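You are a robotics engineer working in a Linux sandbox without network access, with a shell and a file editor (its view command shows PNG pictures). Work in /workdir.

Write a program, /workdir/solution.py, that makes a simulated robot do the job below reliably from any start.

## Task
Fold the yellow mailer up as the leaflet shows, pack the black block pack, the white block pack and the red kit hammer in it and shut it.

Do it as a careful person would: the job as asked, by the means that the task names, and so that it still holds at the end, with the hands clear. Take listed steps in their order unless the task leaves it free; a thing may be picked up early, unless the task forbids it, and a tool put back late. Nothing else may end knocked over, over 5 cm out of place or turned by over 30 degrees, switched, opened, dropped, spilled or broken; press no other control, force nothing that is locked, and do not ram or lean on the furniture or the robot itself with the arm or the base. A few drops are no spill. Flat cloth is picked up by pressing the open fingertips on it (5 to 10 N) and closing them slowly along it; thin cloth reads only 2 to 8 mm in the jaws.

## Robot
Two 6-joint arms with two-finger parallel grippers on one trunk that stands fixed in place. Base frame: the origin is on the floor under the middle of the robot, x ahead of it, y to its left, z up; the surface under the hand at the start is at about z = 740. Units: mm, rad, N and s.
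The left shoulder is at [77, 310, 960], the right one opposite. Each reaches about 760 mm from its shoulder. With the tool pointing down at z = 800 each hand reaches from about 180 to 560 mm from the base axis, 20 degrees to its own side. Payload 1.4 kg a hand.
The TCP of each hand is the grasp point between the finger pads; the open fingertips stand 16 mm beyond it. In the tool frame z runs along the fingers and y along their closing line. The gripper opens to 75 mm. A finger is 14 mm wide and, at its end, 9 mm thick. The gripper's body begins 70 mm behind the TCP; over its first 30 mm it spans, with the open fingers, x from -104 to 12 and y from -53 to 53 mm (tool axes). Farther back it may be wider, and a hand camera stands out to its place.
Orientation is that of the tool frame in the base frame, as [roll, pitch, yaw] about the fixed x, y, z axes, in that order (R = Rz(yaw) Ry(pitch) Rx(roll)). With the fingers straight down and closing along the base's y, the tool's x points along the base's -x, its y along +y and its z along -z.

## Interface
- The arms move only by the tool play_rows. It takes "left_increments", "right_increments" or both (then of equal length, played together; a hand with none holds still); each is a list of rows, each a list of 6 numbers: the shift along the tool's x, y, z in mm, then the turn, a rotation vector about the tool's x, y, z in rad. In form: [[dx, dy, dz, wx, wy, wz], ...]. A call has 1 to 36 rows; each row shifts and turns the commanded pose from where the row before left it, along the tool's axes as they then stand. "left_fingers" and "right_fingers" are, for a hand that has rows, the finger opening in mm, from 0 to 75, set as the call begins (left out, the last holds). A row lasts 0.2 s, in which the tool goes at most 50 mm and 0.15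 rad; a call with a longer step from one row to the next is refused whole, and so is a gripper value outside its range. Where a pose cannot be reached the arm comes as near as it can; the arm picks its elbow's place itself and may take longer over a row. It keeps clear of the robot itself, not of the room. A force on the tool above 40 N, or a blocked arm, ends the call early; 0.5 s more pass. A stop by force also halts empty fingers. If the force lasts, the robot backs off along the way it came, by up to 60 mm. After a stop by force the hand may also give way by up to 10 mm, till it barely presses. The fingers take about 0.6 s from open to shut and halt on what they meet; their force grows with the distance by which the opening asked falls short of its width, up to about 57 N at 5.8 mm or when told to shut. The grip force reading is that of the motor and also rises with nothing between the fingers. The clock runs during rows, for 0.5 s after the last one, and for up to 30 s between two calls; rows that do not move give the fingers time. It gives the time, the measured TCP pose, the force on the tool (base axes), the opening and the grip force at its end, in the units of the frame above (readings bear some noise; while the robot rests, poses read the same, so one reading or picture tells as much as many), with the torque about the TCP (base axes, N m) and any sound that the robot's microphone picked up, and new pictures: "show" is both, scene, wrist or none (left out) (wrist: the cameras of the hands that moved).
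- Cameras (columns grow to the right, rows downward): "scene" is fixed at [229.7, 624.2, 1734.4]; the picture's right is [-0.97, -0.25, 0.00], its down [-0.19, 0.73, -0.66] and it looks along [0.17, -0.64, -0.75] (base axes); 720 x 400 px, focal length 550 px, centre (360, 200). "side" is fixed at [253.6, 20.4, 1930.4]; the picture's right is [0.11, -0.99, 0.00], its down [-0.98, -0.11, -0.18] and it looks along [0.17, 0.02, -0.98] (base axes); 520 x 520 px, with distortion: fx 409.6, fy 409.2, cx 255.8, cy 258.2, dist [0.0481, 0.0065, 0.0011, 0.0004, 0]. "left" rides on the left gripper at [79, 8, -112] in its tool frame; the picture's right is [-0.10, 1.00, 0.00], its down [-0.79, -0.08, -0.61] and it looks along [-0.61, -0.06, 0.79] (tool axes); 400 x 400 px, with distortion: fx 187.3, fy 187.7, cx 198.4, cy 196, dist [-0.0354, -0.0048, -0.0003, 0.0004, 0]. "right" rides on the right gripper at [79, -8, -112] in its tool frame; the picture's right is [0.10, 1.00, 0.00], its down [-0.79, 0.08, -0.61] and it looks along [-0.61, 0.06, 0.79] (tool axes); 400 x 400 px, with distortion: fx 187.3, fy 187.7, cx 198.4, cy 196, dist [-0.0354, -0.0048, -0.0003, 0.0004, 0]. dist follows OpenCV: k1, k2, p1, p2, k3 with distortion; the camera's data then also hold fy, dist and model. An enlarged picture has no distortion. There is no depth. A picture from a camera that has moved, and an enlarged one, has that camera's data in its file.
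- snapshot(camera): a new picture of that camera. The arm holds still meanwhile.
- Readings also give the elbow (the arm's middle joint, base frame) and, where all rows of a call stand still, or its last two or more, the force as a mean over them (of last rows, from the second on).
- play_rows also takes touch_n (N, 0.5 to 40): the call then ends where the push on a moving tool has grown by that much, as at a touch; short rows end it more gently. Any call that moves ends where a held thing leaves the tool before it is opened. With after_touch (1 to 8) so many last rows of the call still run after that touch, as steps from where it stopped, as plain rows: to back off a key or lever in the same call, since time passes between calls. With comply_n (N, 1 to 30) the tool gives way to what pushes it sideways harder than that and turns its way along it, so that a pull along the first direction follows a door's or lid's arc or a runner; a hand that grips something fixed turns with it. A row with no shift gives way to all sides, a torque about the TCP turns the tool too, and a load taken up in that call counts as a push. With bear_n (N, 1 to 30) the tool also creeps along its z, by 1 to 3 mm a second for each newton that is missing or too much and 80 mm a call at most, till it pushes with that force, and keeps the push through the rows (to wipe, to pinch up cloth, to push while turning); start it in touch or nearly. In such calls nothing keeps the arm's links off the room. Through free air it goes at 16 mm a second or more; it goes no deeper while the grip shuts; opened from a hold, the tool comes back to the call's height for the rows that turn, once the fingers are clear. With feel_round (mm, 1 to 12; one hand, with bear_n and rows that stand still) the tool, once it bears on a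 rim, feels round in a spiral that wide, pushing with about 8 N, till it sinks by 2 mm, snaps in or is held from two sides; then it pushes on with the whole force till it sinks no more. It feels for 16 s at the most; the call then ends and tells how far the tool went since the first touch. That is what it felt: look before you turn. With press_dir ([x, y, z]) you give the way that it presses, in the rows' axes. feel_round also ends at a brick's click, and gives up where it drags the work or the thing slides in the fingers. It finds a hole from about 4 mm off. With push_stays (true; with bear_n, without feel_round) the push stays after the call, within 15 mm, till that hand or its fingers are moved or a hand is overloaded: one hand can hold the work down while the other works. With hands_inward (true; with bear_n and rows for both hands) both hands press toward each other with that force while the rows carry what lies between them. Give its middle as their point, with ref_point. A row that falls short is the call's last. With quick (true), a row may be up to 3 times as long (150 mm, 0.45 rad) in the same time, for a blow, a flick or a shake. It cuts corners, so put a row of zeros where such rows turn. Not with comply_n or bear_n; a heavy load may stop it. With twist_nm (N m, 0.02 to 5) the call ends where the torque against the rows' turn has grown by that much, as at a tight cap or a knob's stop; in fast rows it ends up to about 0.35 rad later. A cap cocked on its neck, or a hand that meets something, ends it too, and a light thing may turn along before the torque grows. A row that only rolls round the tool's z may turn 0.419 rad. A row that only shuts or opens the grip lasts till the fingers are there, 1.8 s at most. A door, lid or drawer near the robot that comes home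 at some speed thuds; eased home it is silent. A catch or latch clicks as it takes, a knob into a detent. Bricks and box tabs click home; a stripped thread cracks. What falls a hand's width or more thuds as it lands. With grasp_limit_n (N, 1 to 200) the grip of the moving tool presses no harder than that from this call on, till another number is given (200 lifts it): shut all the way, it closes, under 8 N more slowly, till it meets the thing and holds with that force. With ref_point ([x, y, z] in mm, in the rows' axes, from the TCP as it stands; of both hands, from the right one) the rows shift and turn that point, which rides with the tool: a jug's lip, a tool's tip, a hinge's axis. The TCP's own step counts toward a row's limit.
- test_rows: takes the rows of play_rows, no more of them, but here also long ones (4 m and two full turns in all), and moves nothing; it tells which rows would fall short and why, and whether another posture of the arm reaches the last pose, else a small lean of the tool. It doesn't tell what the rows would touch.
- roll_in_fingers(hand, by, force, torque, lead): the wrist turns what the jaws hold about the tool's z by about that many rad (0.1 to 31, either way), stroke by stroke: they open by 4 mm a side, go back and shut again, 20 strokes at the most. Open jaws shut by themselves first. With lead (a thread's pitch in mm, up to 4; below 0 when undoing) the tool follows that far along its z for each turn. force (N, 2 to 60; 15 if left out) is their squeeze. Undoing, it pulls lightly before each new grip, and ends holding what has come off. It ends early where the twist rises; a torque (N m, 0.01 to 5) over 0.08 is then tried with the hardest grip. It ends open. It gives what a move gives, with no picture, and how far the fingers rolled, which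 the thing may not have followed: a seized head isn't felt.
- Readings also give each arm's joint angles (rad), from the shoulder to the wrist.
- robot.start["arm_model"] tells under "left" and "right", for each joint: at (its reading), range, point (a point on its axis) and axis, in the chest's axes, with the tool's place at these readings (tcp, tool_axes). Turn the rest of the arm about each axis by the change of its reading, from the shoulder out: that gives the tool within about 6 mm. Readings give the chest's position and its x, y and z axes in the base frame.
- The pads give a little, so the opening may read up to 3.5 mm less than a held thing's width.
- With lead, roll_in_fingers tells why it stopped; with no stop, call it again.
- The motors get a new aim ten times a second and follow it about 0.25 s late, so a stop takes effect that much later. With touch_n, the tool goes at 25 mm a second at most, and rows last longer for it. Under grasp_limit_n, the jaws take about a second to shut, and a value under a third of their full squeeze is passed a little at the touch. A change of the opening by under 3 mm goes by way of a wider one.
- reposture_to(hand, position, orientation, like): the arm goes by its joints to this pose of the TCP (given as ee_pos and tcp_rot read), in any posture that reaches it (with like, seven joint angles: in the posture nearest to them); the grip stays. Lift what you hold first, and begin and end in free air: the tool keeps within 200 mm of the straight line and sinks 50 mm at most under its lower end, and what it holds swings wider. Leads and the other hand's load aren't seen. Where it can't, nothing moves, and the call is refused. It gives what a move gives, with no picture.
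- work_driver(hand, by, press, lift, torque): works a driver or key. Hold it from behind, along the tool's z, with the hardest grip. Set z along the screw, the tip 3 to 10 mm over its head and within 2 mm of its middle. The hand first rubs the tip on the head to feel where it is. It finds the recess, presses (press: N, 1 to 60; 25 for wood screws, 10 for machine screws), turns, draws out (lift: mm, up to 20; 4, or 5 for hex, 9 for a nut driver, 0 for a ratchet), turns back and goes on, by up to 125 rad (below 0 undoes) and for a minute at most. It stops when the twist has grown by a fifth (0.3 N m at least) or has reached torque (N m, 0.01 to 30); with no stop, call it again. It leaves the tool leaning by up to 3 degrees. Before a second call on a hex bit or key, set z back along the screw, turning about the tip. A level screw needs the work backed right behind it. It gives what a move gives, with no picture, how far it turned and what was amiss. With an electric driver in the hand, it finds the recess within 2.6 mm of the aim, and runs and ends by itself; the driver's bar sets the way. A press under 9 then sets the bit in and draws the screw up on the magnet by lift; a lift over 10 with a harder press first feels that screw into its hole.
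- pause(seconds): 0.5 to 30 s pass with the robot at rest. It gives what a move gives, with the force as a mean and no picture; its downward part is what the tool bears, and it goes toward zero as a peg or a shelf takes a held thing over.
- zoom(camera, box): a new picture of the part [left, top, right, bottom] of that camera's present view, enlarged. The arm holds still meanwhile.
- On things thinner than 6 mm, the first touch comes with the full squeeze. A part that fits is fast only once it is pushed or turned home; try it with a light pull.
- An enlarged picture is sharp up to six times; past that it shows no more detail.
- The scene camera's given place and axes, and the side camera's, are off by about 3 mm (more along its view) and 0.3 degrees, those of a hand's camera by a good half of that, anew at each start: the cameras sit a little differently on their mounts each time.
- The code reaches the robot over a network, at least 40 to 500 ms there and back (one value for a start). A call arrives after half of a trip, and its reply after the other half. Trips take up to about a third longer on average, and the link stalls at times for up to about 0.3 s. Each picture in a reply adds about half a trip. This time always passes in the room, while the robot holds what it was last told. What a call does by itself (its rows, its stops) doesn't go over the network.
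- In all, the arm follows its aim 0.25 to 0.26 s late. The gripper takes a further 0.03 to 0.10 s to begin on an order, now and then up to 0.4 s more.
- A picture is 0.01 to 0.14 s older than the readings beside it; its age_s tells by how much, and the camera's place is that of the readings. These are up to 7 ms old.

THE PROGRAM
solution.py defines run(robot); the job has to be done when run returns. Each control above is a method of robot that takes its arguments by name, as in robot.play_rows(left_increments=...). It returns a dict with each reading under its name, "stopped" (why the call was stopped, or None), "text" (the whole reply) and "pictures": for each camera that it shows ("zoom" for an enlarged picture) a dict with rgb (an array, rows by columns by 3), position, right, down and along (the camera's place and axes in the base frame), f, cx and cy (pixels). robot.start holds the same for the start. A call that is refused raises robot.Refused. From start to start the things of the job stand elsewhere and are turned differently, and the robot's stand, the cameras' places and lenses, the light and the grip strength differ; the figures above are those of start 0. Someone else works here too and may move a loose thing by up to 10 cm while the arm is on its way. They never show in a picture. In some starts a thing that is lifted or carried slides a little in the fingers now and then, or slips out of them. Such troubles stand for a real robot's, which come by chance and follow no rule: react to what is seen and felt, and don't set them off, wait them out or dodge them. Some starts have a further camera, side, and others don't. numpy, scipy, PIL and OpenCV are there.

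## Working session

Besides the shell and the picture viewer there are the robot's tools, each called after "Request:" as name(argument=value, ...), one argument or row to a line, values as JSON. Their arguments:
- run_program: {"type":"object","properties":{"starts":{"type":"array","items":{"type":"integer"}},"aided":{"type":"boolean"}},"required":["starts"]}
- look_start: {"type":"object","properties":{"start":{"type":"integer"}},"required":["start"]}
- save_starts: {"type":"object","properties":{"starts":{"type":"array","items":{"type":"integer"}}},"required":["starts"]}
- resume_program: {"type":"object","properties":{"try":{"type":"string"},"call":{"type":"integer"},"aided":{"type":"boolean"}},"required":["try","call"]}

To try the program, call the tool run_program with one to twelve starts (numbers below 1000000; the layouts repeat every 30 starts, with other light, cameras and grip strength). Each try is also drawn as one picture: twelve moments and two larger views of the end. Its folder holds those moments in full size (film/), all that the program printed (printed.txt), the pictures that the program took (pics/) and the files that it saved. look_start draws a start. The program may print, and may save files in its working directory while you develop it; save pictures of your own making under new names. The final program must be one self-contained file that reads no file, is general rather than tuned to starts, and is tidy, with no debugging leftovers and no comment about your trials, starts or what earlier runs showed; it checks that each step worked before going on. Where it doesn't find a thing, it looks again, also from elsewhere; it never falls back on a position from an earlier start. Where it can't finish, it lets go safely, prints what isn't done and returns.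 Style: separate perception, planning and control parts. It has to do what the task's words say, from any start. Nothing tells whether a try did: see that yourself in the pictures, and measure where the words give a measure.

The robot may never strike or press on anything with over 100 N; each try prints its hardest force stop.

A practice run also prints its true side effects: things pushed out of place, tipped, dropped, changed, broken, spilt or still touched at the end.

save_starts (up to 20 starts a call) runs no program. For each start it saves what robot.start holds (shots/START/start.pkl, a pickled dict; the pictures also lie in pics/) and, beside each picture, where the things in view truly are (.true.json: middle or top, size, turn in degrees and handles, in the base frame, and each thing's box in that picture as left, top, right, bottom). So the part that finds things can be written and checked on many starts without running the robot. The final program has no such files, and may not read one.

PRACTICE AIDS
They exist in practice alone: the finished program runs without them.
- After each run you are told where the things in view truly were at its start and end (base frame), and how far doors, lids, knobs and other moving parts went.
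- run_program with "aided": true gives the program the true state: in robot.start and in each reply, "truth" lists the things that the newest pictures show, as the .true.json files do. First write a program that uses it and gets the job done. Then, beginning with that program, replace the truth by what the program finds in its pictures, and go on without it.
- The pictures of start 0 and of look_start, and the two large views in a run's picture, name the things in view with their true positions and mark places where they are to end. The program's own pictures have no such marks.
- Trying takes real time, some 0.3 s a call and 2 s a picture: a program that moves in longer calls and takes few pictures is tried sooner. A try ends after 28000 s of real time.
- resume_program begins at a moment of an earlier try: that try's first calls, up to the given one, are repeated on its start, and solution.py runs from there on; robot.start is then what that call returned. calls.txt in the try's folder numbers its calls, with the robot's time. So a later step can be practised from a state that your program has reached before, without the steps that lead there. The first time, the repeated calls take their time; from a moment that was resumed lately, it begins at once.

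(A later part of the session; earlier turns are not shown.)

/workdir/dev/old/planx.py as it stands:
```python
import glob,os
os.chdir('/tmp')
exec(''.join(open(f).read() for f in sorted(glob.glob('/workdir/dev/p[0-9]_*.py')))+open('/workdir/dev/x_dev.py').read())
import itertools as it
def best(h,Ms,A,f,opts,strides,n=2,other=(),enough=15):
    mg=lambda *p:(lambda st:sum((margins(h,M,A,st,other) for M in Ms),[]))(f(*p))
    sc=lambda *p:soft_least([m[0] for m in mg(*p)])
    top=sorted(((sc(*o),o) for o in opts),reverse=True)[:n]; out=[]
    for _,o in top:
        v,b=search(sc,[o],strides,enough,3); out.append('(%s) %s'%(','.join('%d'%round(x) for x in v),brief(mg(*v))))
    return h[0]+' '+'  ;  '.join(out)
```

```bash
cd /workdir/dev; cat p4_room.py x_dev.py planx.py lg.sh
```

```text
# ---------------------------------------------------------------- planning: room for the arms

NO_LOAD, NO_BALLS = np.zeros(6), np.zeros((0, 4))
PAST_FINGERS = unit((-0.27, 0, 0.96))
MOST_BEND = 13
FINGER_COUNT, HAND_COUNT = 2 * len(FINGER_BALLS), len(hand_balls(0))
SHOULDERS = np.array([(65, y, z, 75) for y in (-300, 300) for z in (900, 930, 960, 990)])
PLATE_MIDDLE, PLATE_HALF = np.array([47, 0, 822]), np.array([123, 425, 43])


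class Way:
    """A pose of the fingertips, the load that the hand puts on there, and the creases' angles then."""

    def __init__(self, pose, load=NO_LOAD, angles=None):
        self.pose, self.load, self.angles = pose, load, angles


class Step:
    """One stretch of a hand's work, in the mailer's frame.

    `fingers` is the opening asked for and `width` the one expected; `touch` names what the fingers may meet.
    After the step the opening has to lie within `holds`, and the hand within `slack` of its aim; then it waits for `hold` seconds."""

    def __init__(self, name, ways, fingers=None, width=None, grip=None, pace=10, touch=(), rows=1, hold=0, holds=None, slack=45):
        self.name, self.ways, self.fingers, self.grip = name, ways, fingers, grip
        self.width = fingers if width is None else width
        self.pace, self.touch, self.rows, self.hold, self.holds, self.slack = pace, touch, rows, hold, holds, slack


def card_gap(balls, states, touch=()):
    """The least room (mm) between spheres in the mailer's frame and the card or the table, and what sets it.

    `balls` has one set of spheres for each of the card's `states`."""
    frames = [crease_frames(angles) for angles in states]
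    gaps = {"table": balls[..., 2]}
    for name, panel in PANELS.items():
        poses = np.array([f[name] for f in frames])
        gaps[name] = panel.distance((balls[..., :3] - poses[:, None, :3, 3]) @ poses[:, :3, :3])
    allowance = 11 * (np.arange(balls.shape[1]) < FINGER_COUNT)
    return min(((d - balls[..., 3] + allowance * (name in touch)).min(), name) for name, d in gaps.items())


def body_gap(balls):
    """The least room (mm) between a hand's spheres and the robot's plate or shoulders."""
    outside = np.maximum(abs(balls[..., :3] - PLATE_MIDDLE) - PLATE_HALF, 0)
    return min((np.linalg.norm(outside, axis=-1) - balls[..., 3]).min() - 10, ball_gap(balls, SHOULDERS))


def station(hand, swing, radius, height, tilt):
    """A pose in free air, with the arm swung toward the robot's middle and the fingers leaning outward."""
    out = SIGN[hand]
    return frame(rot_z(-out * swing) @ rot_y(-tilt) @ DOWN, (60 + radius * cos(swing), out * (300 - radius * sin(swing)), height))


class Room:
    """What one arm has to keep clear of: the card, the robot, the clutter, the other arm and the things to pack."""

    def __init__(self, errors, place, angles, clutter, arm=NO_BALLS, things=NO_BALLS):
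        self.hand, self.errors, self.place, self.angles = errors.hand, errors, place, angles
        self.clutter, self.arm, self.things = clutter, arm, things

    def changed(self, **changes):
        room = copy(self)
        vars(room).update(changes)
        return room

    def gaps(self, balls, states, touch=()):
        gaps = [(body_gap(balls[:, :HAND_COUNT]), "the robot"),
                card_gap(moved_balls(inverse(self.place), balls), states, touch)]
        if self.clutter:
            gaps.append((self.clutter.gap(balls[:, FINGER_COUNT * ("clutter" in touch):]), "clutter"))
        if len(self.arm):
            gaps.append((ball_gap(balls, self.arm) - 15, "the other arm"))
        if len(self.things):
            gaps.append((ball_gap(balls, self.things), "a thing"))
        return gaps

    def reach(self, poses, loads=NO_LOAD):
        """The room left to the arm's limits, both where it truly is and where it is told to be."""
        told = forward(self.hand, self.errors.motor_joints(poses, loads))
        return np.minimum(reach_margin(self.hand, poses), reach_margin(self.hand, told))

    def margins(self, steps):
        """For each step and each kind of limit, the room that is left: (mm or degrees, what limits, step)."""
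        found, angles = [], self.angles
        for step in steps:
            states = []
            for way in step.ways:
                angles = way.angles or angles
                states.append(angles)
            poses = self.place @ np.array([way.pose for way in step.ways])
            loads = np.array([move_wrench(self.place, way.load) for way in step.ways])
            joints = solve_joints(self.hand, poses)[0]
            gaps = [(self.reach(poses, loads).min(), "reach"),
                    (2.5 * (MOST_BEND - abs(joint_bends(self.hand, joints, loads)).max()), "the arm's softness"),
                    *self.gaps(arm_balls(self.hand, joints, step.width), states, step.touch)]
            found += [(room, what, step.name) for room, what in gaps]
        return found

    def score(self, steps):
        return soft_least([room for room, *_ in self.margins(steps)])

    def clearance(self, joints, opening, cargo=NO_BALLS):
        """The least room (mm) around the arm in any of these postures, with `cargo` riding on the hand."""
        balls = np.concatenate([arm_balls(self.hand, joints, opening), moved_balls(forward(self.hand, joints), cargo)], 1)
        return min(self.gaps(balls, [self.angles]))[0]

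    def sliding(self, target, grip, tilt):
        """The room left to the card, and to the hand that holds it at `grip`, on the way to another place."""
        places = np.array([blend(self.place, target, share) @ tilt for share in np.linspace(0.2, 1, 5)])
        card = edge_points(panel_poses(np.eye(4), self.angles))[::3]
        rooms = [self.clutter.gap(moved_balls(places, np.c_[card, np.zeros(len(card))]))]
        if grip is not None:
            rooms += [self.reach(places @ grip).min(), body_gap(moved_balls(places @ grip, hand_balls(0)))]
        return min(rooms)

    def way_out(self, pose, opening):
        """Poses on the clearest short way from between the card's panels."""
        ways = [[shifted(pose, share * 65 * unit(up * UP - back * pose[:3, 2] + out * aside)) for share in (0.3, 0.6, 1)]
                for aside in [unit((pose - self.place)[:3, 3] * (1, 1, 0))]
                for up, back, out in ((0, 1, 0), (1, 0, 0), (1, 1, 0), (0, 1, 1), (0.2, 0, 1))]
        return max(ways, key=lambda way: min(self.reach(np.array(way)).min(), 15)
                   + sum(min(self.clearance(solve_joints(self.hand, pose[None])[0], opening), 10) for pose in way))

    def route(self, start, end, width, opening, cargo=NO_BALLS):
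        """Stations on a short and clear way between two poses, with the joints going straight from one to the next.

        The fingers go from `width` to `opening` on the first leg."""
        def near(pose):
            raised = forward(self.hand, solve_joints(self.hand, pose)[0] - np.outer((7, 18), np.eye(6)[1]))
            return [pose, backed(pose, 50), *(shifted(pose, (x, 0, z)) for x, z in ((0, 50), (50, 60), (0, 110), (20, 180))), *raised]

        high = [station(self.hand, swing, *rest) for swing in (0, 35, 65) for rest in ((250, 1010, 10), (330, 1090, 30), (380, 940, 25))]
        poses, last = np.array(near(start) + near(end) + high), 8
        joints, usable = solve_joints(self.hand, poses)[0], self.reach(poses) > 4
        usable[[0, last]] = True

        def length(a, b):
            return abs((joints[a] - joints[b]) * (1, 1, 1, 0.6, 0.6, 0.4)).max()

        @lru_cache(None)
        def room(a, b):
            postures = np.linspace(joints[a], joints[b], 3 + int(length(a, b) / 2.5))
            return self.clearance(postures, opening if a else max(width, opening), cargo)

        paths = {tuple(dict.fromkeys((0, a, b, c, last)))
                 for a in range(last) for b in (0, *range(2 * last, len(poses))) for c in range(last, 2 * last)}
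        paths = sorted((path for path in paths if usable[list(path)].all() and path[-1] == last),
                       key=lambda path: sum(length(a, b) + 3 for a, b in zip(path, path[1:])))
        for wanted in (22, 12, 5, -4, -10):
            for path in paths:
                if all((b == last or room(b, b) >= wanted) and room(a, b) > min(wanted, room(a, a) - 2, room(b, b) - 2)
                       for a, b in zip(path, path[1:])):
                    return poses[list(path[1:])]
        return None


def viewpoints(room, mount, target, scatter, distances, count, steep=0.45):
    """Up to `count` free poses from which the hand's camera sees the surroundings of a point past its fingers."""
    random, tries = np.random.default_rng(0), 25 * count
    tilts = np.c_[random.uniform(0, 360, tries), 66 * random.random(tries) ** 0.7, random.uniform(0, 360, tries)]
    poses = np.tile(np.eye(4), (tries, 1, 1))
    poses[:, :3, :3] = Rotation.from_euler("ZYZ", tilts, degrees=True).as_matrix() @ DOWN
    sight_line = mount[:3, 3] + np.outer(random.uniform(*distances, tries), PAST_FINGERS)
    poses[:, :3, 3] = target + random.uniform(-1, 1, (tries, 3)) * scatter - np.einsum("nij,nj->ni", poses[:, :3, :3], sight_line)
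    ray = (poses @ mount)[:, :3, 3] - target
    poses = poses[ray[:, 2] > steep * np.linalg.norm(ray, axis=1)]
    free = (pose for pose in poses[room.reach(poses) > 12] if room.clearance(solve_joints(room.hand, pose[None])[0], 75) > 35)
    return list(islice(free, count))


def information(room, mount, pose):
    """What a picture from this pose would tell about the mailer's place and creases, and how many edge points it has."""
    camera, poses = pose @ mount, panel_poses(room.place, room.angles)
    contours = Contours(poses, camera[:3, 3])
    rays = apply(inverse(camera), contours.points)
    arms = np.vstack([arm_balls(room.hand, solve_joints(room.hand, pose)[0], 75), room.arm])
    shown = (abs(rays[:, :2]).max(1) < rays[:, 2]) & ~hidden_by(arms, camera, rays)
    slopes = edge_slopes(contours, hinge_twists(room.place, poses))
    weights = shown * np.where(contours.free, 1, 0.3) / (3 * (0.5 + (rays[:, 2] / 370) ** 2))
    return slopes.T * weights @ slopes, shown.sum()


def telling_views(room, mount, start, variance, count):
    """The poses whose pictures, together, leave least doubt about the mailer."""
    top = edge_points(panel_poses(room.place, room.angles))[:, 2].max()
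    target = (*room.place[:2, 3], 0.7 * TABLE + 0.3 * top)
    choices = [(pose, information(room, mount, pose)[0]) for pose in viewpoints(room, mount, target, (50, 70, 30), (230, 400), 45)]
    known, chosen = np.linalg.inv(variance), [start]
    enough = np.r_[0.3, 0.3, 0.3, 0.15, 0.15, 0.15, np.full(len(CREASES), 0.8)] ** 2

    def cost(choice):
        travel = abs(np.subtract(*solve_joints(room.hand, np.array([choice[0], chosen[-1]]))[0])).max()
        return np.log(np.diag(np.linalg.inv(known + choice[1])) + enough).sum() + travel / 150

    while choices and len(chosen) <= count:
        pose, gained = min(choices, key=cost)
        choices = [choice for choice in choices if gap(choice[0] @ mount, pose @ mount)[0] > 100]
        known = known + gained
        chosen.append(pose)
    return chosen[1:]


def overhead_view(room, mount, start, target):
    """A pose, not far from the present one, from which the camera looks down on a point as steeply as it can."""
    def cost(pose):
        travel = abs(np.subtract(*solve_joints(room.hand, np.array([pose, start]))[0])).max()
        return travel / 1500 - unit((pose @ mount)[:3, 3] - target)[2]

    for steep in (0.93, 0.8, 0.62):
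        poses = viewpoints(room, mount, target, (15, 15, 0), (210, 300), 50, steep)
        if poses:
            return min(poses, key=cost)
    return None


def varied_views(room, mount, count):
    """Poses that see the flat blank from postures as unlike as can be, in an order that makes short moves."""
    poses = [pose for pose in viewpoints(room, mount, apply(room.place, (40, 0, 0)), (110, 140, 0), (210, 390), 110)
             if information(room, mount, pose)[1] > 75]
    joints = solve_joints(room.hand, np.array(poses))[0]
    apart = cdist(*[joints * (1, 1, 1, 1, 1, 0.5)] * 2)
    chosen = [apart.sum(1).argmin()]
    while len(chosen) < min(count, len(poses)):
        chosen.append(apart[chosen].min(0).argmax())
    order = [chosen.pop(0)]
    while chosen:
        order.append(chosen.pop(apart[order[-1], chosen].argmin()))
    return [poses[index] for index in order]


def swept(hand, place, steps):
    """Spheres that cover all the room that an arm takes in these steps."""
    parts = []
    for step in steps:
        poses = place @ np.array([way.pose for way in step.ways[::-3]])
        parts.append(arm_balls(hand, solve_joints(hand, poses)[0], step.width).reshape(-1, 4))
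    return np.vstack(parts)


def staying(steps, work):
    """These steps, and a last one in which the hand stays where it is while another's work moves the card."""
    states = [way.angles for step in work for way in step.ways if way.angles][::-2]
    last = steps[-1]
    return steps + [Step("stay", [Way(last.ways[-1].pose, angles=a) for a in states], None, last.width, touch=last.touch)]


def climb(score, seed, best, strides, enough, rounds):
    """Raise a score by changing one value at a time, by no more than four of its strides in all."""
    values, strides, most = seed, np.array(strides, float), 4.01 * np.array(strides)
    for _ in range(rounds):
        for _ in range(6):
            before = best
            for change in np.diag(strides)[strides > 0]:
                for sign in (1, -1):
                    while best < enough:
                        tried = tuple(values + sign * change)
                        result = score(*tried) if (abs(np.subtract(tried, seed)) <= most).all() else -np.inf
                        if result <= best + 0.01:
                            break
                        best, values = result, tried
            if best < before + 0.1:
                break
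        strides /= 2
    return best, values


def search(score, seeds, strides, enough, rounds=4):
    """Values near one of the seeds, the most promising first, that score enough, or else as much as can be found."""
    found = []
    for first, seed in sorted(((score(*seed), tuple(seed)) for seed in seeds), reverse=True)[:3]:
        found.append(climb(score, seed, first, strides, enough, rounds))
        if max(found)[0] > enough - 4:
            break
    return max(found)[::-1]


def soft_least(values, width=2.0):
    """A little under the least of the values; it rises when any of the lowest does."""
    values = np.array(values)
    return values.min() - width * np.log(np.exp((values.min() - values) / width).sum())


# ---------------------------------------------------------------- dev harness
import pickle,sys,os,time,traceback
np.set_printoptions(precision=1,suppress=True,linewidth=200)
LIMIT=1800
LOG=open('log.txt','w')
def log(*a): print(*a,file=LOG,flush=True)
def brief(o,n=2): return ' | '.join('%d %s@%s'%x for x in sorted(o)[:n])
def short(n): return ''.join(w[0] for w in n.split()) if ' ' in n else n[0].upper()
def pl(p): return '(%.0f,%.0f,%.1f)'%(p[0,3],p[1,3],heading(p))
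class DevArms(Arms):
    n=0
    def call(s,control,**k):
        s.n+=1; r=super().call(control,**k)
        if 'time' in r:
            for l in r['text'].split('\n'):
                if not l.startswith(('stops so far','time:','left_','right_','chest ','left joints allow','right joints allow')): log('   TEXT',s.n,l[:170])
        if control=='reposture_to': log('   REALIGN',s.n,k['hand'])
        for t in r.get('truth',()):
            if 'centre' in t and 'mailer' not in t['name']:
                old=vars(s).setdefault('where',{}).setdefault(t['name'],t['centre'])
                if np.linalg.norm(np.subtract(old,t['centre']))>8 and list(x['name'] for x in r['truth']).count(t['name'])==1 and (t['name'] not in ITEMS or s.width('left')>70): log('   MOVED',s.n,t['name'],old,t['centre']); s.where[t['name']]=t['centre']
        if r.get('time',0)>LIMIT: 1/0
        if 'truth' in r: s.truth={t['name']:t for t in r['truth']}; s.seen.update(s.truth)
        return r
    def view(s,camera,picture):
        v=super().view(camera,picture)
        v.raw=(picture,np.vstack([arm_balls(h,s.joints(h),s.width(h)) if h==camera else s.balls(h) for h in HANDS]),v.hand,v.joints,read_tip(s.reply,camera) if v.hand else np.eye(4))
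        return v
def _find(s,view,ground,middle,reach,f=Item.find):
    pose,fit=f(s,view,ground,middle,reach); n=[k for k,v in ITEMS.items() if v is s][0]; t=DevArms.me.seen.get(n); e=''
    if t: e='true (%.0f,%.0f,%.0f,%.0f)'%(*t['centre'],t['yaw'])
    log('  find',n[:5],pl(pose),'z%.0f fit %.2f'%(ground,fit),e); pickle.dump((view.raw,view.camera,n,ground,middle,reach,t),open(f'find{DevArms.me.n}{n[0]}.pkl','wb')); return pose,fit
Item.find=_find
BaseArms=Arms; Arms=DevArms
def true_state(T):
    out={}
    for n in CREASES:
        for k,t in T.items():
            if 'now' in t and k.endswith('mailer '+{'front':'front wall','back':'back wall','tuck':'tuck flap'}.get(n,n.replace('outer','outer wall').replace('top','wall top').replace('inner','inner wall').replace('wing','lid wing'))): out[n]=t['now']
    m=T.get('yellow mailer'); M=table_place(*m['centre'][:2],m['yaw']+90) if m else None
    if 'lid' not in out and M is not None and 'back' in out:
        for k,t in T.items():
            if 'lid wing' in k:
                a=M[:3,:3].T@t['axis']; g=np.degrees(np.arctan2(a[2],a[0]))-out['back']; out['lid']=(g+60)%180-60
    return M,out
def plain(S): return {k:v for k,v in vars(S).items() if k not in('measure','errors')}|{'angles':dict(S.angles),'ev':{h:S.errors[h].values for h in HANDS}}
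def unplain(S,d): vars(S).update(d); S.errors.update({h:ArmErrors(h,v) for h,v in d['ev'].items()}); return S
class Dev(Job):
    fix=False; verbose=1
    def __init__(s,robot):
        DevArms.seen={}; super().__init__(robot); DevArms.me=s.arms; s.gauge=None; s.looks=0; s.t0=time.process_time(); s.stage=0
        m=s.sight.measure
    def save(s,name):
        a={k:v for k,v in vars(s.arms).items() if k not in('robot','errors')}; a['reply']=dict(a['reply'],pictures={})
        pickle.dump(({k:v for k,v in vars(s).items() if k not in('arms','first_views','survey_views','sight','clutter')},plain(s.sight),s.clutter and vars(s.clutter),a),open(f's{s.arms.n}.pkl','wb'))
    def load(s,path):
        j,si,c,a=pickle.load(open('/workdir/runs/'+path+'.pkl','rb')); vars(s).update(j); unplain(s.sight,si)
        s.clutter=Clutter.__new__(Clutter); vars(s.clutter).update(c); vars(s.arms).update(a); s.t0=time.process_time()
    def plan(s,room,make,seeds,strides,enough=8):
        t=time.process_time(); v,b=search(lambda *v:room.score(make(*v)),seeds,strides,enough); m=room.margins(make(*v))
        if min(m)[0]<4 or s.verbose>1: log('  plan',room.hand[0],np.round(v),brief(m),'%.1fs'%(time.process_time()-t))
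        return super().plan(room,make,[v],np.multiply(strides,0),enough)
    def best_place(s,seeds,work,carrier=None,strides=(16,16,4)):
        t=time.process_time(); p=super().best_place(seeds,work,carrier,strides); r=s.rooms_at(p,work,carrier)
        log('  place',pl(p),'slide %.0f'%r[-1],brief([m for h,a,st in work for m in s.room(h).changed(place=p,arm=NO_BALLS,angles=a).margins(st)]) if min(r[:-1])<4 else '','%.1fs'%(time.process_time()-t)); return p
    def play(s,**steps):
        try: super().play(**steps)
        finally:
            for h,st in steps.items():
                t=inverse(s.place)@s.arms.tip(h); g=inverse(s.place)@s.arms.aim(h); e=t[:3,3]-g[:3,3]
                if s.verbose>1 or np.linalg.norm(e)>12: log('   ',s.arms.n,st.name,h[0],np.round(t[:3,3]).astype(int),'err',np.round(e).astype(int),'%.0fdeg'%gap(t,g)[1],'w',s.arms.width(h),s.changes())
    def changes(s):
        M,A=true_state(getattr(s.arms,'truth',{})); old=vars(s).setdefault('told',{}); new={n:a for n,a in A.items() if abs(a-old.get(n,0))>2}; old.update(new)
        txt=' '.join('%s=%.0f'%(short(n),a) for n,a in new.items())
        if M is not None and s.gauge is not None:
            d=inverse(s.place)@s.gauge@M
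            if gap(d,old.get('M',np.eye(4)))>(3,0) or gap(d,old.get('M',np.eye(4)))[1]>1.5: txt+=' M%s'%pl(d); old['M']=d
        return txt
    def compare(s):
        M,A=true_state(s.arms.seen); txt=''
        if M is not None:
            if s.gauge is None: s.gauge=s.place@inverse(M); log('  gauge',(s.place-M)[:3,3],'%.1f'%heading(s.gauge))
            M=on_table(s.gauge@M); d=inverse(M)@s.place; txt='d%s'%pl(d)
            if s.fix and (np.linalg.norm(d[:2,3])>22 or abs(heading(d))>5): s.sight.place=M; txt+=' FIXED'
        for n in CREASES:
            a=s.angles[n]; new=abs(a-s.shown.get(n,0))>3 if hasattr(s,'shown') else False; off=n in A and abs(a-A[n])>3
            if new or off: txt+=' %s=%.0f'%(short(n),a)+('[%.0f]'%A[n] if n in A else '')
            if n in A and s.fix and abs(a-A[n])>12 and n.split()[-1] not in('top','inner'): s.sight.angles[n]=A[n]; txt+='!'
        s.shown=dict(s.angles); return txt,M,A
    def look(s,hand,count=2):
        got=[]; sight=s.sight
        def measure(views,worked):
            pre=plain(sight); t=time.process_time(); ok=Sight.measure(sight,views,worked); got.append((pre,[v.raw for v in views],set(worked),time.process_time()-t)); return ok
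        sight.measure=measure; s.arms.seen={}
        try: super().look(hand,count)
        finally:
            del sight.measure; txt,M,A=s.compare()
            if got: pickle.dump((got,M,A),open(f'look{s.arms.n}.pkl','wb')); log(s.arms.n,'t%d'%s.arms.reply['time'],'look',hand[0],pl(s.place),'%.2f'%getattr(sight,'share',0),'x%d'%len(got) if len(got)>1 else '',txt)
            s.save('s')
    def survey(s):
        super().survey(); log(s.arms.n,'survey',pl(s.place),'back',s.clutter.back,s.compare()[0]); log('  items',[(pl(p),[t['centre'][:2] for k,t in s.arms.seen.items() if k==n]) for n,p in s.lying.items()])
    def recover(s,trouble,hand):
        log(s.arms.n,'TROUBLE',trouble); s.zoom(); super().recover(trouble,hand)
    def zoom(s,cams=('scene','side'),p=(0,0,50),size=420):
        for v,cam in zip([v for v in s.first_views if not v.hand],s.fixed_cameras):
            if cam in cams:
                q=apply(s.place,p); uv=v.pixels(q); r=size/2*v.picture['f']/np.linalg.norm(q-v.camera[:3,3]); H,W=v.card.shape; rx=r*W/H
                with suppress(Exception): s.arms.call('zoom',camera=cam,box=[int(max(0,uv[0]-rx)),int(max(0,uv[1]-r)),int(min(W,uv[0]+rx)),int(min(H,uv[1]+r))])
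    def work(s,first=None,last=99):
        for i,(name,stage) in enumerate(s.stages().items()):
            if (s.stage if first is None else first)<=i<=last:
                s.stage=i; s.save('s'); log('==',i,name,'call',s.arms.n,'t%d'%s.arms.reply['time'],'cpu%d'%(time.process_time()-s.t0))
                try: stage()
                except Exception as e:
                    log('FAILED',repr(e),'' if isinstance(e,(Unfinished,ZeroDivisionError)) else traceback.format_exc()[-700:]); s.zoom(); return
        s.stage=last+1; s.save('s'); log('== end call',s.arms.n,'t%d'%s.arms.reply['time'],'cpu%d'%(time.process_time()-s.t0))
import glob,os,pickle,time,sys,json
os.chdir('/tmp')
exec(''.join(open(f).read() for f in sorted(glob.glob('/workdir/dev/p[0-9]_*.py'))))
np.set_printoptions(precision=1,suppress=True,linewidth=200)
def MM(x,y,yaw): return frame(rot_z(yaw),(x,y,740))
def brief(o,n=2): return ' | '.join('%d %s@%s'%x for x in sorted(o)[:n])
def draw(S,v,k=1):
    im=cv2.resize((v.picture['rgb']*(.6+.4*v.clear[...,None])).astype(np.uint8),None,fx=k,fy=k,interpolation=cv2.INTER_CUBIC)
    c=Contours(panel_poses(S.place,S.angles),v.camera[:3,3]); c.project(v); o,p=c.find(v,3)
    for uv,f,s,oo,pp,g in zip(c.pixels,c.free,c.shown,o,p,c.gain):
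        if s: cv2.circle(im,[int(x) for x in (uv+.5)*k],1,((0,160,0) if f else (0,0,255)) if pp>(.1 if f else .06) and abs(oo)<2*np.hypot(.5/g,.7) else (255,0,0),-1)
    return im
def sheet(ims,cols,name='/workdir/pics/m.png'):
    ims=ims+[0*ims[0]]*(-len(ims)%cols); cv2.imwrite(name,np.vstack([np.hstack(ims[i:i+cols]) for i in range(0,len(ims),cols)])[...,::-1])
def load_survey(run):
    raw,T,G=pickle.load(open(f'/workdir/runs/{run}/survey.pkl','rb')); return [View(*r) for r in raw],T,G
def short(n): return ''.join(w[0] for w in n.split()) if ' ' in n else n[0].upper()
def unplain(d):
    S=Sight(); vars(S).update(d); S.angles=dict(S.angles); S.errors={h:ArmErrors(h,v) for h,v in d['ev'].items()}; return S
def load_look(f,i=0):
    got,M,A=pickle.load(open(f,'rb')); pre,raw,worked,_=got[i]
    return unplain(pre),[View(*r) for r in raw],worked,M,A
def looks(*runs): return [f for r in runs for f in sorted(glob.glob(f'/workdir/runs/{r}/look*.pkl'),key=lambda f:(f.split('/')[-2],int(f.split('look')[-1][:-4])))]
class Rb: pass
def job(run,call):
    """A Job restored from a saved state, for planning offline."""
    j,si,c,a=pickle.load(open(f'/workdir/runs/{run}/s{call}.pkl','rb')); J=Job.__new__(Job); vars(J).update(j); J.sight=unplain(si)
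    J.clutter=Clutter.__new__(Clutter); vars(J.clutter).update(c); J.arms=Arms.__new__(Arms); vars(J.arms).update(a); J.arms.errors=J.sight.errors; return J
def profile(room,step,every=1):
    for w in step.ways[::every]:
        j=solve_joints(room.hand,(room.place@w.pose)[None])[0]; b=arm_balls(room.hand,j,step.width); bl=moved_balls(inverse(room.place),b)[0]; fr=crease_frames(w.angles or room.angles)
        g=sorted(((p.distance(apply(inverse(fr[n]),bl[:,:3]))-bl[:,3]).min(),short(n),(p.distance(apply(inverse(fr[n]),bl[:,:3]))-bl[:,3]).argmin()) for n,p in PANELS.items() if n not in step.touch)[:2]
        yield w,' '.join('%s %.0f #%d'%(n,d,i) for d,n,i in g)+' table %.0f clut %.0f reach %.0f'%((bl[:,2]-bl[:,3]).min(),room.clutter.gap(b),room.reach(room.place@w.pose))
#!/bin/bash
# lg.sh run_start from-stage to-stage
sed -n "/^== $2 /,/^== ${3:-99} /p" /workdir/runs/$1/log.txt | grep -v '^    [0-9]* \(over\|away\|let go\|open\|off\) [^=]*$' | sed -E 's/ +/ /g; s/\[ /[/g; s/ [0-9]deg//; s/ [0-9.]+s$//; s/; the commanded pose.*//' | cut -c1-${4:-150}
```

```bash
cd /workdir/dev; cat p2_sight.py p3_things.py
```

```text
# ---------------------------------------------------------------- perception: the mailer

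NAMES = list(PANELS)
CREASES = NAMES[1:]


def _carried():
    """For each panel, the creases that move it."""
    table = np.zeros((len(NAMES), len(CREASES)))
    for row, name in zip(table, NAMES):
        while name != "floor":
            row[CREASES.index(name)] = 1
            name = PANELS[name].parent
    return table


def _edges(stride=7):
    """Points along every panel's edge: its panel, its place and outward direction there, and whether it is a crease."""
    rows = []
    for index, (name, panel) in enumerate(PANELS.items()):
        joined = [other for key, other in PANELS.items() if other.parent == name or key == panel.parent]
        for a, b, outward in zip(panel.corners, np.roll(panel.corners, -1, 0), panel.normals):
            count = round(np.linalg.norm(b - a) / stride)
            for point in np.linspace(a, b, 2 * count + 1)[1::2]:
                beyond = apply(panel.flat, point + outward)
                crease = any(other.distance(apply(inverse(other.flat), beyond)) == 0 for other in joined)
                notch = name == "front" and outward[0] > 0.9 and abs(point[1]) < 12
                tab = name.endswith("inner") and outward[0] > 0.9 and 21 < abs(point[1]) < 49
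                if not notch:
                    rows.append([index, *(point + 4 * tab * outward), *outward, crease])
    rows = np.array(rows)
    return rows[:, 0].astype(int), rows[:, 1:4], rows[:, 4:7], rows[:, 7] > 0


CARRIED = _carried()
EDGE_PANEL, EDGE_POINT, EDGE_OUTWARD, EDGE_IS_CREASE = _edges()


def panel_poses(place, angles):
    return place @ np.array(list(crease_frames(angles).values()))


def edge_points(poses, inward=0):
    own = poses[EDGE_PANEL]
    return np.einsum("nij,nj->ni", own[:, :3, :3], EDGE_POINT - inward * EDGE_OUTWARD) + own[:, :3, 3]


def card_in_line(poses, eye, points, own):
    """How far (mm) behind each point the line of sight first meets a panel other than its own; negative if before it."""
    nearest = np.full(len(points), np.inf)
    for index, (panel, pose) in enumerate(zip(PANELS.values(), poses)):
        start, ray = (eye - pose[:3, 3]) @ pose[:3, :3], (points - eye) @ pose[:3, :3]
        share = -start[2] / (ray[:, 2] + 1e-9)
        inside = ((start + share[:, None] * ray) @ panel.normals.T <= panel.offsets + 0.5).all(1)
        nearest = np.where(inside & (share > 0) & (own != index), np.minimum(share, nearest), nearest)
    return (nearest - 1) * np.linalg.norm(points - eye, axis=1)


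def disc(diameter):
    size = 2 * int(diameter / 2) + 1
    return cv2.getStructuringElement(cv2.MORPH_ELLIPSE, (size, size))


def sample(image, pixels, outside=0.0):
    """An image's values at pixel positions, given as an array of rows by columns by 2."""
    return cv2.remap(image, pixels.astype(np.float32), None, cv2.INTER_LINEAR, borderValue=outside)


def hidden_by(balls, camera, rays):
    """Which of these rays, given in the camera's axes, pass through a sphere."""
    middles = apply(inverse(camera), balls[:, :3])
    grazing = (middles ** 2).sum(1) - (balls[:, 3] + 5) ** 2
    rays = rays / np.linalg.norm(rays, axis=-1, keepdims=True)
    return (rays @ middles[grazing > 400].T > np.sqrt(grazing[grazing > 400])).any(-1)


class View:
    """A picture made ready for measuring. For a hand's camera, `hand`, `joints` and `tip` are the readings beside it."""

    def __init__(self, picture, arms, hand=None, joints=None, tip=np.eye(4)):
        self.picture, self.hand, self.joints = picture, hand, joints
        self.given = frame(pointing(picture["along"], picture["right"]), picture["position"])
        self.mount = inverse(tip) @ self.given
        self.camera = self.given
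        self.rgb = cv2.GaussianBlur(picture["rgb"].astype(np.float32), (0, 0), 0.7)
        red, green, blue = self.rgb.transpose(2, 0, 1)
        self.card = ((blue < 0.47 * green) & (red > 45) & (green > 0.56 * red) & (green < 1.08 * red)).astype(np.float32)
        self.yellow = (red + green) / 2 - blue
        self.yellow /= np.median(self.yellow[self.card > 0]) if self.card.sum() > 200 else 150
        self.clear = self.unhidden(arms)

    @cached_property
    def vote(self):
        return (1.5 * self.card - 1) * self.clear

    @cached_property
    def slope(self):
        """How the yellow changes along rows and columns, near the card."""
        return np.dstack(np.gradient(cv2.GaussianBlur(self.yellow, (0, 0), 1.3))[::-1]) * cv2.dilate(self.card, disc(5))[..., None]

    def unhidden(self, balls):
        """The pixels that none of these spheres hides."""
        picture, (height, width) = self.picture, self.card.shape
        grid = np.stack(np.meshgrid(np.arange(1.5, width, 4), np.arange(1.5, height, 4)), -1)
        rays = np.dstack([(grid - (picture["cx"], picture["cy"])) / picture["f"], np.ones(grid.shape[:2])])
        rays[..., :2] += (grid - self.pixels(apply(self.given, rays))) / picture["f"]
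        return cv2.resize(np.float32(~hidden_by(balls, self.given, rays)), (width, height))

    def pixels(self, points):
        """Where points of the base frame show in the picture; those behind the camera fall outside it."""
        picture, seen = self.picture, apply(inverse(self.camera), points)
        depth = np.maximum(seen[..., 2], 1e-3)
        x, y = np.clip(seen[..., 0] / depth, -9, 9), np.clip(seen[..., 1] / depth, -9, 9)
        if "dist" in picture:
            k1, k2, p1, p2, k3 = picture["dist"]
            r = np.minimum(x * x + y * y, 3)
            radial = 1 + r * (k1 + r * (k2 + r * k3))
            x, y = x * radial + 2 * p1 * x * y + p2 * (r + 2 * x * x), y * radial + p1 * (r + 2 * y * y) + 2 * p2 * x * y
        return np.stack([picture["f"] * x + picture["cx"], picture.get("fy", picture["f"]) * y + picture["cy"]], -1)


class Contours:
    """The card's edges that an eye at this place sees, against the room or against card farther off."""

    def __init__(self, poses, eye, chosen=slice(None)):
        panel, crease = EDGE_PANEL[chosen], EDGE_IS_CREASE[chosen]
        points, normal = edge_points(poses)[chosen], poses[panel, :3, 2]
        outward = np.einsum("nij,nj->ni", poses[panel, :3, :3], EDGE_OUTWARD[chosen])
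        along, ray = np.cross(normal, outward), points - eye
        across = np.cross(along, ray)
        across *= (np.sign((across * outward).sum(1)) / np.linalg.norm(across, axis=1))[:, None]
        facing = -np.sign((normal * ray).sum(1))[:, None]
        points = points + CARD / 2 * np.where(crease[:, None], across, facing * normal)
        cut = CARD * abs((normal * across).sum(1)) * ((outward * ray).sum(1) < 0) * ~crease
        before = card_in_line(poses, eye, points - 2 * outward, panel)
        beyond = card_in_line(poses, eye, points + (cut + 3.5)[:, None] * across, panel)
        broad = abs((normal * ray).sum(1)) > 0.12 * np.linalg.norm(ray, axis=1)
        keep = broad & (before > -4) & (np.isinf(beyond) | (beyond > 6) & ~crease)
        self.panel, self.points, self.along, self.across = panel[keep], points[keep], along[keep], across[keep]
        self.cut, self.free = cut[keep], np.isinf(beyond[keep])
        self.levers = np.c_[self.across, np.cross(self.points, self.across)]

    def project(self, view):
        """Each point's pixel, its edge's direction and normal there, and the pixels that a millimetre makes."""
        self.pixels = view.pixels(self.points)
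        self.tangent = view.pixels(self.points + self.along) - self.pixels
        self.tangent /= np.linalg.norm(self.tangent, axis=1)[:, None] + 1e-9
        self.normal = self.tangent[:, ::-1] * (1, -1)
        gain = ((view.pixels(self.points + self.across) - self.pixels) * self.normal).sum(1)
        self.normal *= np.sign(gain)[:, None]
        self.gain = abs(gain) + 1e-6
        self.shown = sample(view.clear, self.pixels[None])[0] > 0.99

    def find(self, view, reach):
        """How far (mm) beyond each point the picture has such an edge, within `reach` pixels, and how plain it is."""
        shares = np.linspace(-1, 1, 41)
        offsets = np.multiply.outer(reach * np.ones(len(self.points)), shares)

        def at(image, shift, aside=0):
            steps = offsets + np.reshape(shift, (-1, 1))
            return sample(image, (self.pixels + aside * self.tangent)[:, None] + steps[..., None] * self.normal[:, None])

        drop = sum(at(view.yellow, -0.75, aside) - at(view.yellow, 0.75, aside) for aside in (-1.5, 0, 1.5)) / 3
        cut = self.cut * self.gain
        drop = np.where((self.free | (cut > 0.8))[:, None], drop, abs(drop))
        behind = at(view.card, cut + 3)
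        plain = drop * at(view.card, -1.5) * at(view.clear, 2) * np.where(self.free[:, None], 1 - 0.8 * behind, behind)
        rows, peak = np.arange(len(plain)), (plain * np.exp(-shares ** 2)).argmax(1)
        near = abs(offsets - offsets[rows, peak, None]) < 1.6
        weights = np.maximum(drop - 0.5 * drop[rows, peak, None], 0) * near + 1e-9 * near
        return (weights * offsets).sum(1) / weights.sum(1) / self.gain, plain[rows, peak] * self.shown


def hinge_twists(place, poses):
    """What a millimetre or a degree of the mailer's place, and a degree of each crease, does to the card."""
    axes = np.r_[place[:3, :3].T, -poses[1:, :3, 1]] * np.radians(1)
    points = np.r_[poses[[0, 0, 0], :3, 3], poses[1:, :3, 3]]
    return np.r_[np.c_[place[:3, :3].T, np.zeros((3, 3))], np.c_[np.cross(points, axes), axes]]


def edge_slopes(contours, twists):
    """How far (mm) each edge point moves outward for a unit of each of the mailer's values."""
    return contours.levers @ twists.T * np.c_[np.ones((len(contours.panel), 6)), CARRIED[contours.panel]]


def locate(views, place, angles, shift, turn_by):
    """The place, within a shift (mm) and a turn (degrees) of this one, where the card covers most of what is yellow."""
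    points = edge_points(panel_poses(np.eye(4), angles), 8)[::7]
    maps = [cv2.GaussianBlur((2 * view.card - 1) * view.clear, (0, 0), 2) for view in views]
    for stride, twirl in ((20, 10), (7, 3.5), (3, 1.5)):
        marks = np.arange(-shift, shift + 1, stride)
        shifts = np.stack(np.meshgrid(marks, marks, [0]), -1).reshape(-1, 1, 3)
        found = []
        for yaw in np.arange(-turn_by, turn_by + 0.1, twirl):
            turned = place @ frame(rot_z(yaw))
            scores = sum(sample(image, view.pixels(apply(turned, points) + shifts)).mean(1) for view, image in zip(views, maps))
            found.append((scores.max(), frame(origin=shifts[scores.argmax(), 0]) @ turned))
        place, shift, turn_by = max(found, key=lambda entry: entry[0])[1], 1.05 * stride, 1.05 * twirl
    return place


def coverage(views, poses):
    """A score that grows with the yellow that the card covers in the pictures, and falls with all else that it covers."""
    outlines, score = np.split(edge_points(poses, 2), np.flatnonzero(np.diff(EDGE_PANEL)) + 1), 0.0
    for view in views:
        covered = np.zeros(view.card.shape, np.uint8)
        for outline in outlines:
            cv2.fillPoly(covered, [np.int32(4 * view.pixels(outline))], 1, shift=2)
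        pixel = np.linalg.norm(view.camera[:3, 3] - poses[0, :3, 3]) / view.picture["f"]
        score += pixel ** 2 / 60 * (view.vote * covered).sum()
    return score


def agreement(views, poses):
    """A quick guess at how well the pictures bear out these poses of the panels."""
    score = coverage(views, poses)
    for view in views:
        contours = Contours(poses, view.camera[:3, 3], slice(None, None, 2))
        contours.project(view)
        drop = -(sample(view.slope, contours.pixels[None])[0] * contours.normal).sum(1)
        score += 2 * (np.clip(np.where(contours.free, drop, abs(drop)) / 0.04, 0, 1) - 0.4) @ contours.shown
    return score


class Sight:
    """What is known of the mailer's place and creases and of the arms' errors: one estimate that pictures refine."""

    COUNT = 6 + len(CREASES)
    SLOTS = {"left": slice(COUNT, COUNT + 18), "right": slice(COUNT + 18, COUNT + 36)}
    WOBBLE = np.array([0.8, 0.8, 0.8, 0.17, 0.17, 0.17])

    def __init__(self):
        self.place, self.angles = table_place(400, -150, 0), dict.fromkeys(CREASES, 0.0)
        self.errors = {hand: ArmErrors(hand) for hand in HANDS}
        self.variance = np.diag(np.r_[np.ones(self.COUNT), ArmErrors.SPREAD, ArmErrors.SPREAD] ** 2)
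        self.measured, self.locked, self.share, self.support = self.angles, set(), 0.0, {}

    def doubt(self, shift, yaw, tilt, creases):
        """Start afresh on the mailer, with these spreads (mm, degrees) about what is expected of it now."""
        self.place = on_table(self.place)
        spreads = np.r_[shift, shift, 0.1 + tilt, tilt, tilt, yaw, [creases[name] for name in CREASES]]
        self.variance = block_diag(np.diag(spreads ** 2), self.variance[self.COUNT:, self.COUNT:])

    def draft(self):
        sight = copy(self)
        sight.errors = dict(self.errors)
        return sight

    def loosened(self, worked):
        """A copy with the doubt that is left after the hands have worked on these creases."""
        sight = self.draft()
        sight.doubt(7, 2.5, 0.25, {name: 0.3 if name in self.locked else 10 if name in worked else 3 for name in CREASES})
        return sight

    def mailer_variance(self):
        return self.variance[:self.COUNT, :self.COUNT]

    def adopt(self, other):
        self.place, self.angles, self.variance, self.share = other.place, other.angles, other.variance, other.share
        self.measured = other.angles
        self.errors.update(other.errors)

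    def anchor(self):
        """Take the mailer's present place as exact, so that later pictures cannot shift both arms and the room with it."""
        shared = self.variance[:, [0, 1, 5]]
        self.variance = self.variance - 0.98 * shared @ np.linalg.solve(shared[[0, 1, 5]], shared.T)

    def find_blank(self, views, shift, turn_by):
        self.place = locate(views, self.place, self.angles, shift, turn_by)
        self.doubt(20, 5, 0.02, dict.fromkeys(CREASES, 0.3))

    def learn(self, view):
        """Take in a picture of the flat blank; where it does not fit, the blank may have been moved. Tells if it fits."""
        for moved in (False, True):
            sight = self.draft()
            if moved:
                sight.aim_camera(view)
                sight.find_blank([view], 120, 40)
            if sight.refine([view]) > 0.6:
                self.adopt(sight)
                return True
        return False

    def measure(self, views, worked):
        """Measure the mailer, also where the last move did not do what was expected. Tells if the pictures fit."""
        def surprise(angles):
            return sum((0.06 if name in worked else 0.3) * abs(angles[name] - self.angles[name]) for name in CREASES)

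        def merit(sight):
            found, shown = np.sum(list(sight.support.values()), 0)
            return found - 0.4 * shown + coverage(views, panel_poses(sight.place, sight.angles)) - surprise(sight.angles)

        best = max(self.fits(views, worked, self.place, self.angles, surprise), key=merit)
        if best.share < 0.6:
            for angles in (self.angles, self.measured):
                best = max(best, *self.fits(views, worked, locate(views, self.place, angles, 60, 20), angles, surprise), key=merit)
        if best.share > 0.5:
            self.adopt(best)
        return best.share > 0.5

    def fits(self, views, worked, place, angles, surprise):
        """Copies fitted to the pictures from a guess on; between them, creases that do not fit are tried at all angles."""
        def promise(choice):
            poses = panel_poses(place, choice)
            return agreement(views, poses) - surprise(choice) if edge_points(poses)[:, 2].min() > place[2, 3] - 5 else -np.inf

        doubtful = worked
        for _ in range(3):
            sight = self.draft()
            sight.place, sight.angles = place, angles
            sight = sight.loosened(worked)
            sight.refine(views)
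            yield sight
            place, guess, angles = sight.place, angles, sight.angles
            for name in CREASES:
                found, shown = sight.support[name]
                if name not in self.locked and not name.endswith("top") and (name in doubtful or found < 0.5 * shown - 1):
                    choice = max(({**angles, name: angle} for angle in range(-40, 131, 5)), key=promise)
                    if promise(choice) > promise(angles) + 3:
                        angles = choice
            if max(abs(angles[name] - guess[name]) for name in CREASES) < 8 and angles is sight.angles:
                return
            doubtful = ()

    def aim_camera(self, view, wobble=np.zeros(6)):
        if view.hand:
            view.camera = self.errors[view.hand].true_camera(view.joints, nudge(wobble) @ view.mount)

    def camera_twists(self, view):
        """What a unit of each of the arm's errors, and of the picture's own wobble, does to its camera."""
        values, step = self.errors[view.hand].values, 1e-3
        cameras = [ArmErrors(view.hand, values + step * change[:18]).true_camera(view.joints, nudge(step * change[18:]) @ view.mount)
                   for change in np.eye(25, 24, -1)]
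        return np.array([twist(cameras[0], camera) for camera in cameras[1:]]) / step

    def refine(self, views, rounds=(1, 0.7, 0.45, 0.3, 0.18, 0.1, 0.05, 0.02)):
        """Fit the card's edges to those in the hands' pictures, looking less far for them in each round."""
        count = len(self.variance)
        variance = block_diag(self.variance, np.diag(np.tile(self.WOBBLE, len(views)) ** 2))
        prior, change = np.linalg.inv(variance), np.zeros(len(variance))
        place, angles, errors = self.place, dict(self.angles), dict(self.errors)
        cameras = [self.camera_twists(view) for view in views]
        for scale in rounds:
            poses, parts = panel_poses(self.place, self.angles), []
            twists = hinge_twists(self.place, poses)
            for index, (view, camera) in enumerate(zip(views, cameras)):
                own = slice(count + 6 * index, count + 6 * index + 6)
                self.aim_camera(view, change[own])
                contours = Contours(poses, view.camera[:3, 3])
                contours.project(view)
                slopes = np.zeros((len(contours.panel), len(change)))
                slopes[:, :self.COUNT] = edge_slopes(contours, twists)
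                slopes[:, self.SLOTS[view.hand]], slopes[:, own] = np.split(-contours.levers @ camera.T, [18], 1)
                reach = np.clip(2.5 * scale * contours.gain * np.sqrt((slopes @ variance * slopes).sum(1)), 3, 32)
                offsets, plain = contours.find(view, reach)
                noise = np.hypot(0.5 / contours.gain, 0.7) * np.where(contours.free, 1, 1.5)
                found = plain > np.where(contours.free, 0.1, 0.06)
                parts.append([a[contours.shown] for a in (slopes, offsets, noise, reach / contours.gain, found, contours.panel)])
            slopes, offsets, noise, reach, found, panel = map(np.concatenate, zip(*parts))
            step = np.zeros(len(change))
            for width in (1, 0.6, 0.4, 0.25):
                weights = found / noise ** 2 / (1 + ((offsets - slopes @ step) / np.maximum(width * reach, noise)) ** 2) ** 2
                information = prior + slopes.T * weights @ slopes / 3
                step = np.linalg.solve(information, slopes.T * weights @ offsets / 3 - prior @ change)
            change += step
            self.place = place @ nudge(change[:6])
            self.angles = {name: angles[name] + more for name, more in zip(CREASES, change[6:])}
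            self.errors.update({hand: ArmErrors(hand, errors[hand].values + change[slot]) for hand, slot in self.SLOTS.items()})
        self.variance = np.linalg.inv(information)[:count, :count]
        fits = found & (abs(offsets - slopes @ step) < 2 * noise)
        self.support = {name: (fits[panel == index].sum(), (panel == index).sum()) for index, name in enumerate(NAMES)}
        self.share = fits.sum() / (len(fits) + 10)
        return self.share


# ---------------------------------------------------------------- perception: the things on the table

def closed(image, diameter):
    return cv2.morphologyEx(image.astype(np.float32), cv2.MORPH_CLOSE, disc(diameter))


def opened(image, diameter):
    return cv2.morphologyEx(image.astype(np.float32), cv2.MORPH_OPEN, disc(diameter))


def distance_to(cells):
    return np.clip(cv2.distanceTransform(np.uint8(~cells), cv2.DIST_L2, 5) - 0.5, 0, 999)


def level_grid(low, high, height, cell):
    """Points of a level plane; rows run along x and columns along y."""
    x, y = np.meshgrid(np.arange(low[0], high[0], cell), np.arange(low[1], high[1], cell), indexing="ij")
    return np.dstack([x, y, np.full(x.shape, height)])


def from_above(view, grid):
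    """A view's colours on a level grid, and where it sees that grid well."""
    pixels, ray = view.pixels(grid), grid - view.camera[:3, 3]
    steep = -ray[..., 2] > 0.55 * np.linalg.norm(ray, axis=2)
    return sample(view.rgb, pixels) + 1, (sample(view.clear, pixels) > 0.99) & steep


def looks_red(rgb, cell):
    return (rgb[..., 0] > 1.9 * rgb[..., 1]) & (rgb[..., 2] > 0.55 * rgb[..., 1])


def looks_black(rgb, cell):
    """Dark and grey, with yellow print on it."""
    bright = np.percentile(rgb[..., 1][rgb[..., 1] > 2], 85) if rgb[..., 1].max() > 2 else 255
    dark = (rgb.max(2) < 0.52 * bright) & (rgb[..., 2] > 0.55 * rgb[..., 0])
    yellow = rgb[..., 2] < 0.62 * np.minimum(rgb[..., 0], rgb[..., 1])
    return closed((dark | yellow) * closed(dark, 30 / cell), 6 / cell)


def looks_white(rgb, cell):
    ground = closed(rgb, 12 / cell)
    return (ground[..., 2] > 0.74 * ground[..., 0]) & (ground[..., 2] > 80) & ~looks_red(rgb, cell)


class Item:
    """A thing to pack. Its x axis runs along it; `shape` is made of rectangles (x from, x to, half the width).

    `sure` is the fit from which it counts as found, and `slot` is its place in the box."""

    def __init__(self, looks, sure, shape, face_height, grip_at, slot):
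        self.looks, self.sure, self.shape, self.face_height, self.grip_at, self.slot = looks, sure, shape, face_height, grip_at, slot
        self.width = 2 * shape[0][2]
        self.outline = np.array([(x, y, 0) for low, high, half in shape for y in (-half, half)
                                 for x in np.linspace(low, high, int((high - low) / 15) + 2)])

    def beyond(self, yaw, cell):
        """How far (mm) the points of a small grid lie outside the thing's outline."""
        points = level_grid((-80, -80), (80.1, 80.1), 0, cell) @ rot_z(yaw)
        return np.min([np.maximum(abs(points[..., 0] - (low + high) / 2) - (high - low) / 2, abs(points[..., 1]) - half)
                       for low, high, half in self.shape], 0)

    def evidence(self, rgb, cell):
        return 2.0 * self.looks(rgb, cell)[..., None] - 1

    def pattern(self, yaw, cell):
        """Weights that favour the thing's face and shun a rim around it."""
        beyond = self.beyond(yaw, cell) - 1
        inside = np.clip(0.5 - beyond / cell, 0, 1)
        rim = (1 - inside) * (beyond < 11)
        return (inside / inside.sum() - rim / rim.sum()) / 2

    def find(self, view, ground, middle, reach):
        """Its pose, if it lies at the height `ground` within reach of a point, and how well it fits, up to 1."""
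        yaws, low, high = np.arange(0, 180 * len(self.shape), 5), np.subtract(middle, reach), np.add(middle, reach)
        for cell in (2.5, 1):
            rgb, seen = from_above(view, level_grid(low - 80, high + 80, ground + self.face_height, cell))
            evidence = np.float32(self.evidence(rgb, cell) * seen[..., None])
            found = []
            for yaw in yaws:
                scores = cv2.matchTemplate(evidence, np.float32(self.pattern(yaw, cell)), cv2.TM_CCORR)
                found.append((scores.max(), yaw, np.unravel_index(scores.argmax(), scores.shape)))
            score, yaw, index = max(found)
            middle = low + cell * np.array(index)
            low, high, yaws = middle - 5, middle + 5, yaw + np.arange(-5, 5.1, 1)
        return frame(rot_z(yaw), (*middle, ground)), score


class PaleItem(Item):
    """A thing that may have the colour of what it lies on, and is known by the shade all round its face."""

    def evidence(self, rgb, cell):
        slope = np.dstack(np.gradient(cv2.GaussianBlur(np.log(rgb[..., 2] + 20), (0, 0), 1 / cell))) / cell
        return np.dstack([super().evidence(rgb, cell), slope / np.sqrt((slope ** 2).sum(2, keepdims=True) + 0.01 ** 2)])

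    def pattern(self, yaw, cell):
        inside = np.clip(0.5 - self.beyond(yaw, cell) / 3, 0, 1)
        slope = np.dstack(np.gradient(inside))
        return np.dstack([0.2 * inside / inside.sum(), 0.8 * slope / np.linalg.norm(slope, axis=2).sum()])


BOARD = TABLE + 8
ITEMS = {
    "black block pack": Item(looks_black, 0.6, [(-44, 44, 27)], 10, 0, frame(origin=(3, -36, CARD))),
    "white block pack": PaleItem(looks_white, 0.84, [(-44, 44, 27)], 17, 0, frame(origin=(3, 36, CARD))),
    "red kit hammer": Item(looks_red, 0.42, [(-60, 44, 5), (44, 60, 29)], 8, 16, frame(rot_y(-15) @ rot_z(-90), (5, 0, CARD + 22))),
}


class Clutter:
    """What else stands on the table: all that has not the table's colour. Cloth is high, wide things are higher, and the leaflet leans back."""

    CORNER, CELL = np.array([150, -850]), 5

    def __init__(self, views, place):
        grid = level_grid(self.CORNER, (900, 550), TABLE, self.CELL)
        local = apply(inverse(place), grid) * (1, 1, 0)
        off_card = np.min([panel.distance(apply(inverse(panel.flat), local)) for panel in PANELS.values()], 0)
        bare, cloth, shown = np.zeros((3, *off_card.shape))
        for view in views:
            rgb, seen = from_above(view, grid)
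            tint = np.log(rgb[..., :2] / rgb[..., 2:])
            around = seen & (grid[..., 0] > place[0, 3] - 100) & (off_card > 15) & (off_card < 45)
            if around.sum() > 150:
                alike = np.linalg.norm(tint - np.median(tint[around], 0), axis=2) < 0.22
                lit = rgb[..., 1] > 0.55 * np.median(rgb[around][:, 1])
                bare += seen * opened(alike & lit | (off_card < 9) | ~seen, 7)
                cloth += seen * (sample(view.card, view.pixels(grid)) - 0.5)
                shown += seen
        taken = (bare <= 0.25 * shown) & (off_card > 9)
        ahead = (off_card > 9) & (abs(grid[..., 1] - place[1, 3]) < 350)
        self.edge = grid[(ahead & ~taken).sum(1) > 0.6 * ahead.sum(1), 0, 0].min(initial=300)
        taken = opened(taken & (grid[..., 0] > self.edge + 15), 3) > 0
        behind = taken & (grid[..., 0] > place[0, 3] + 250) & (abs(grid[..., 1] - place[1, 3] + 70) < 150)
        self.back = grid[behind.sum(1) * self.CELL > 150, 0, 0].min(initial=900)
        beside = (grid[..., 1] > place[1, 3] + 400) & (shown > 0)
        self.layers = [(height, self.CELL * (distance_to(cells) - distance_to(~cells)))
                       for height, cells in ((27, taken), (65, opened(taken & (cloth > 0), 7) > 0), (220, opened(taken & beside, 33) > 0))]

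    def gap(self, balls):
        """The least room (mm) between these spheres and the clutter."""
        balls = balls.reshape(-1, 4)
        cells = np.clip((balls[:, :2] - self.CORNER) / self.CELL, 0, np.array(self.layers[0][1].shape) - 1)
        gaps = [0.9 * (self.back + 0.4 * (balls[:, 2] - TABLE) - balls[:, 0])]
        for height, distances in self.layers:
            beside, above = sample(distances, cells[None, :, ::-1])[0], balls[:, 2] - TABLE - height
            gaps.append(np.where((beside > 0) & (above > 0), np.hypot(beside, above), np.maximum(beside, above + 2 * np.minimum(above, 0))))
        return (np.min(gaps, 0) - balls[:, 3]).min()
```

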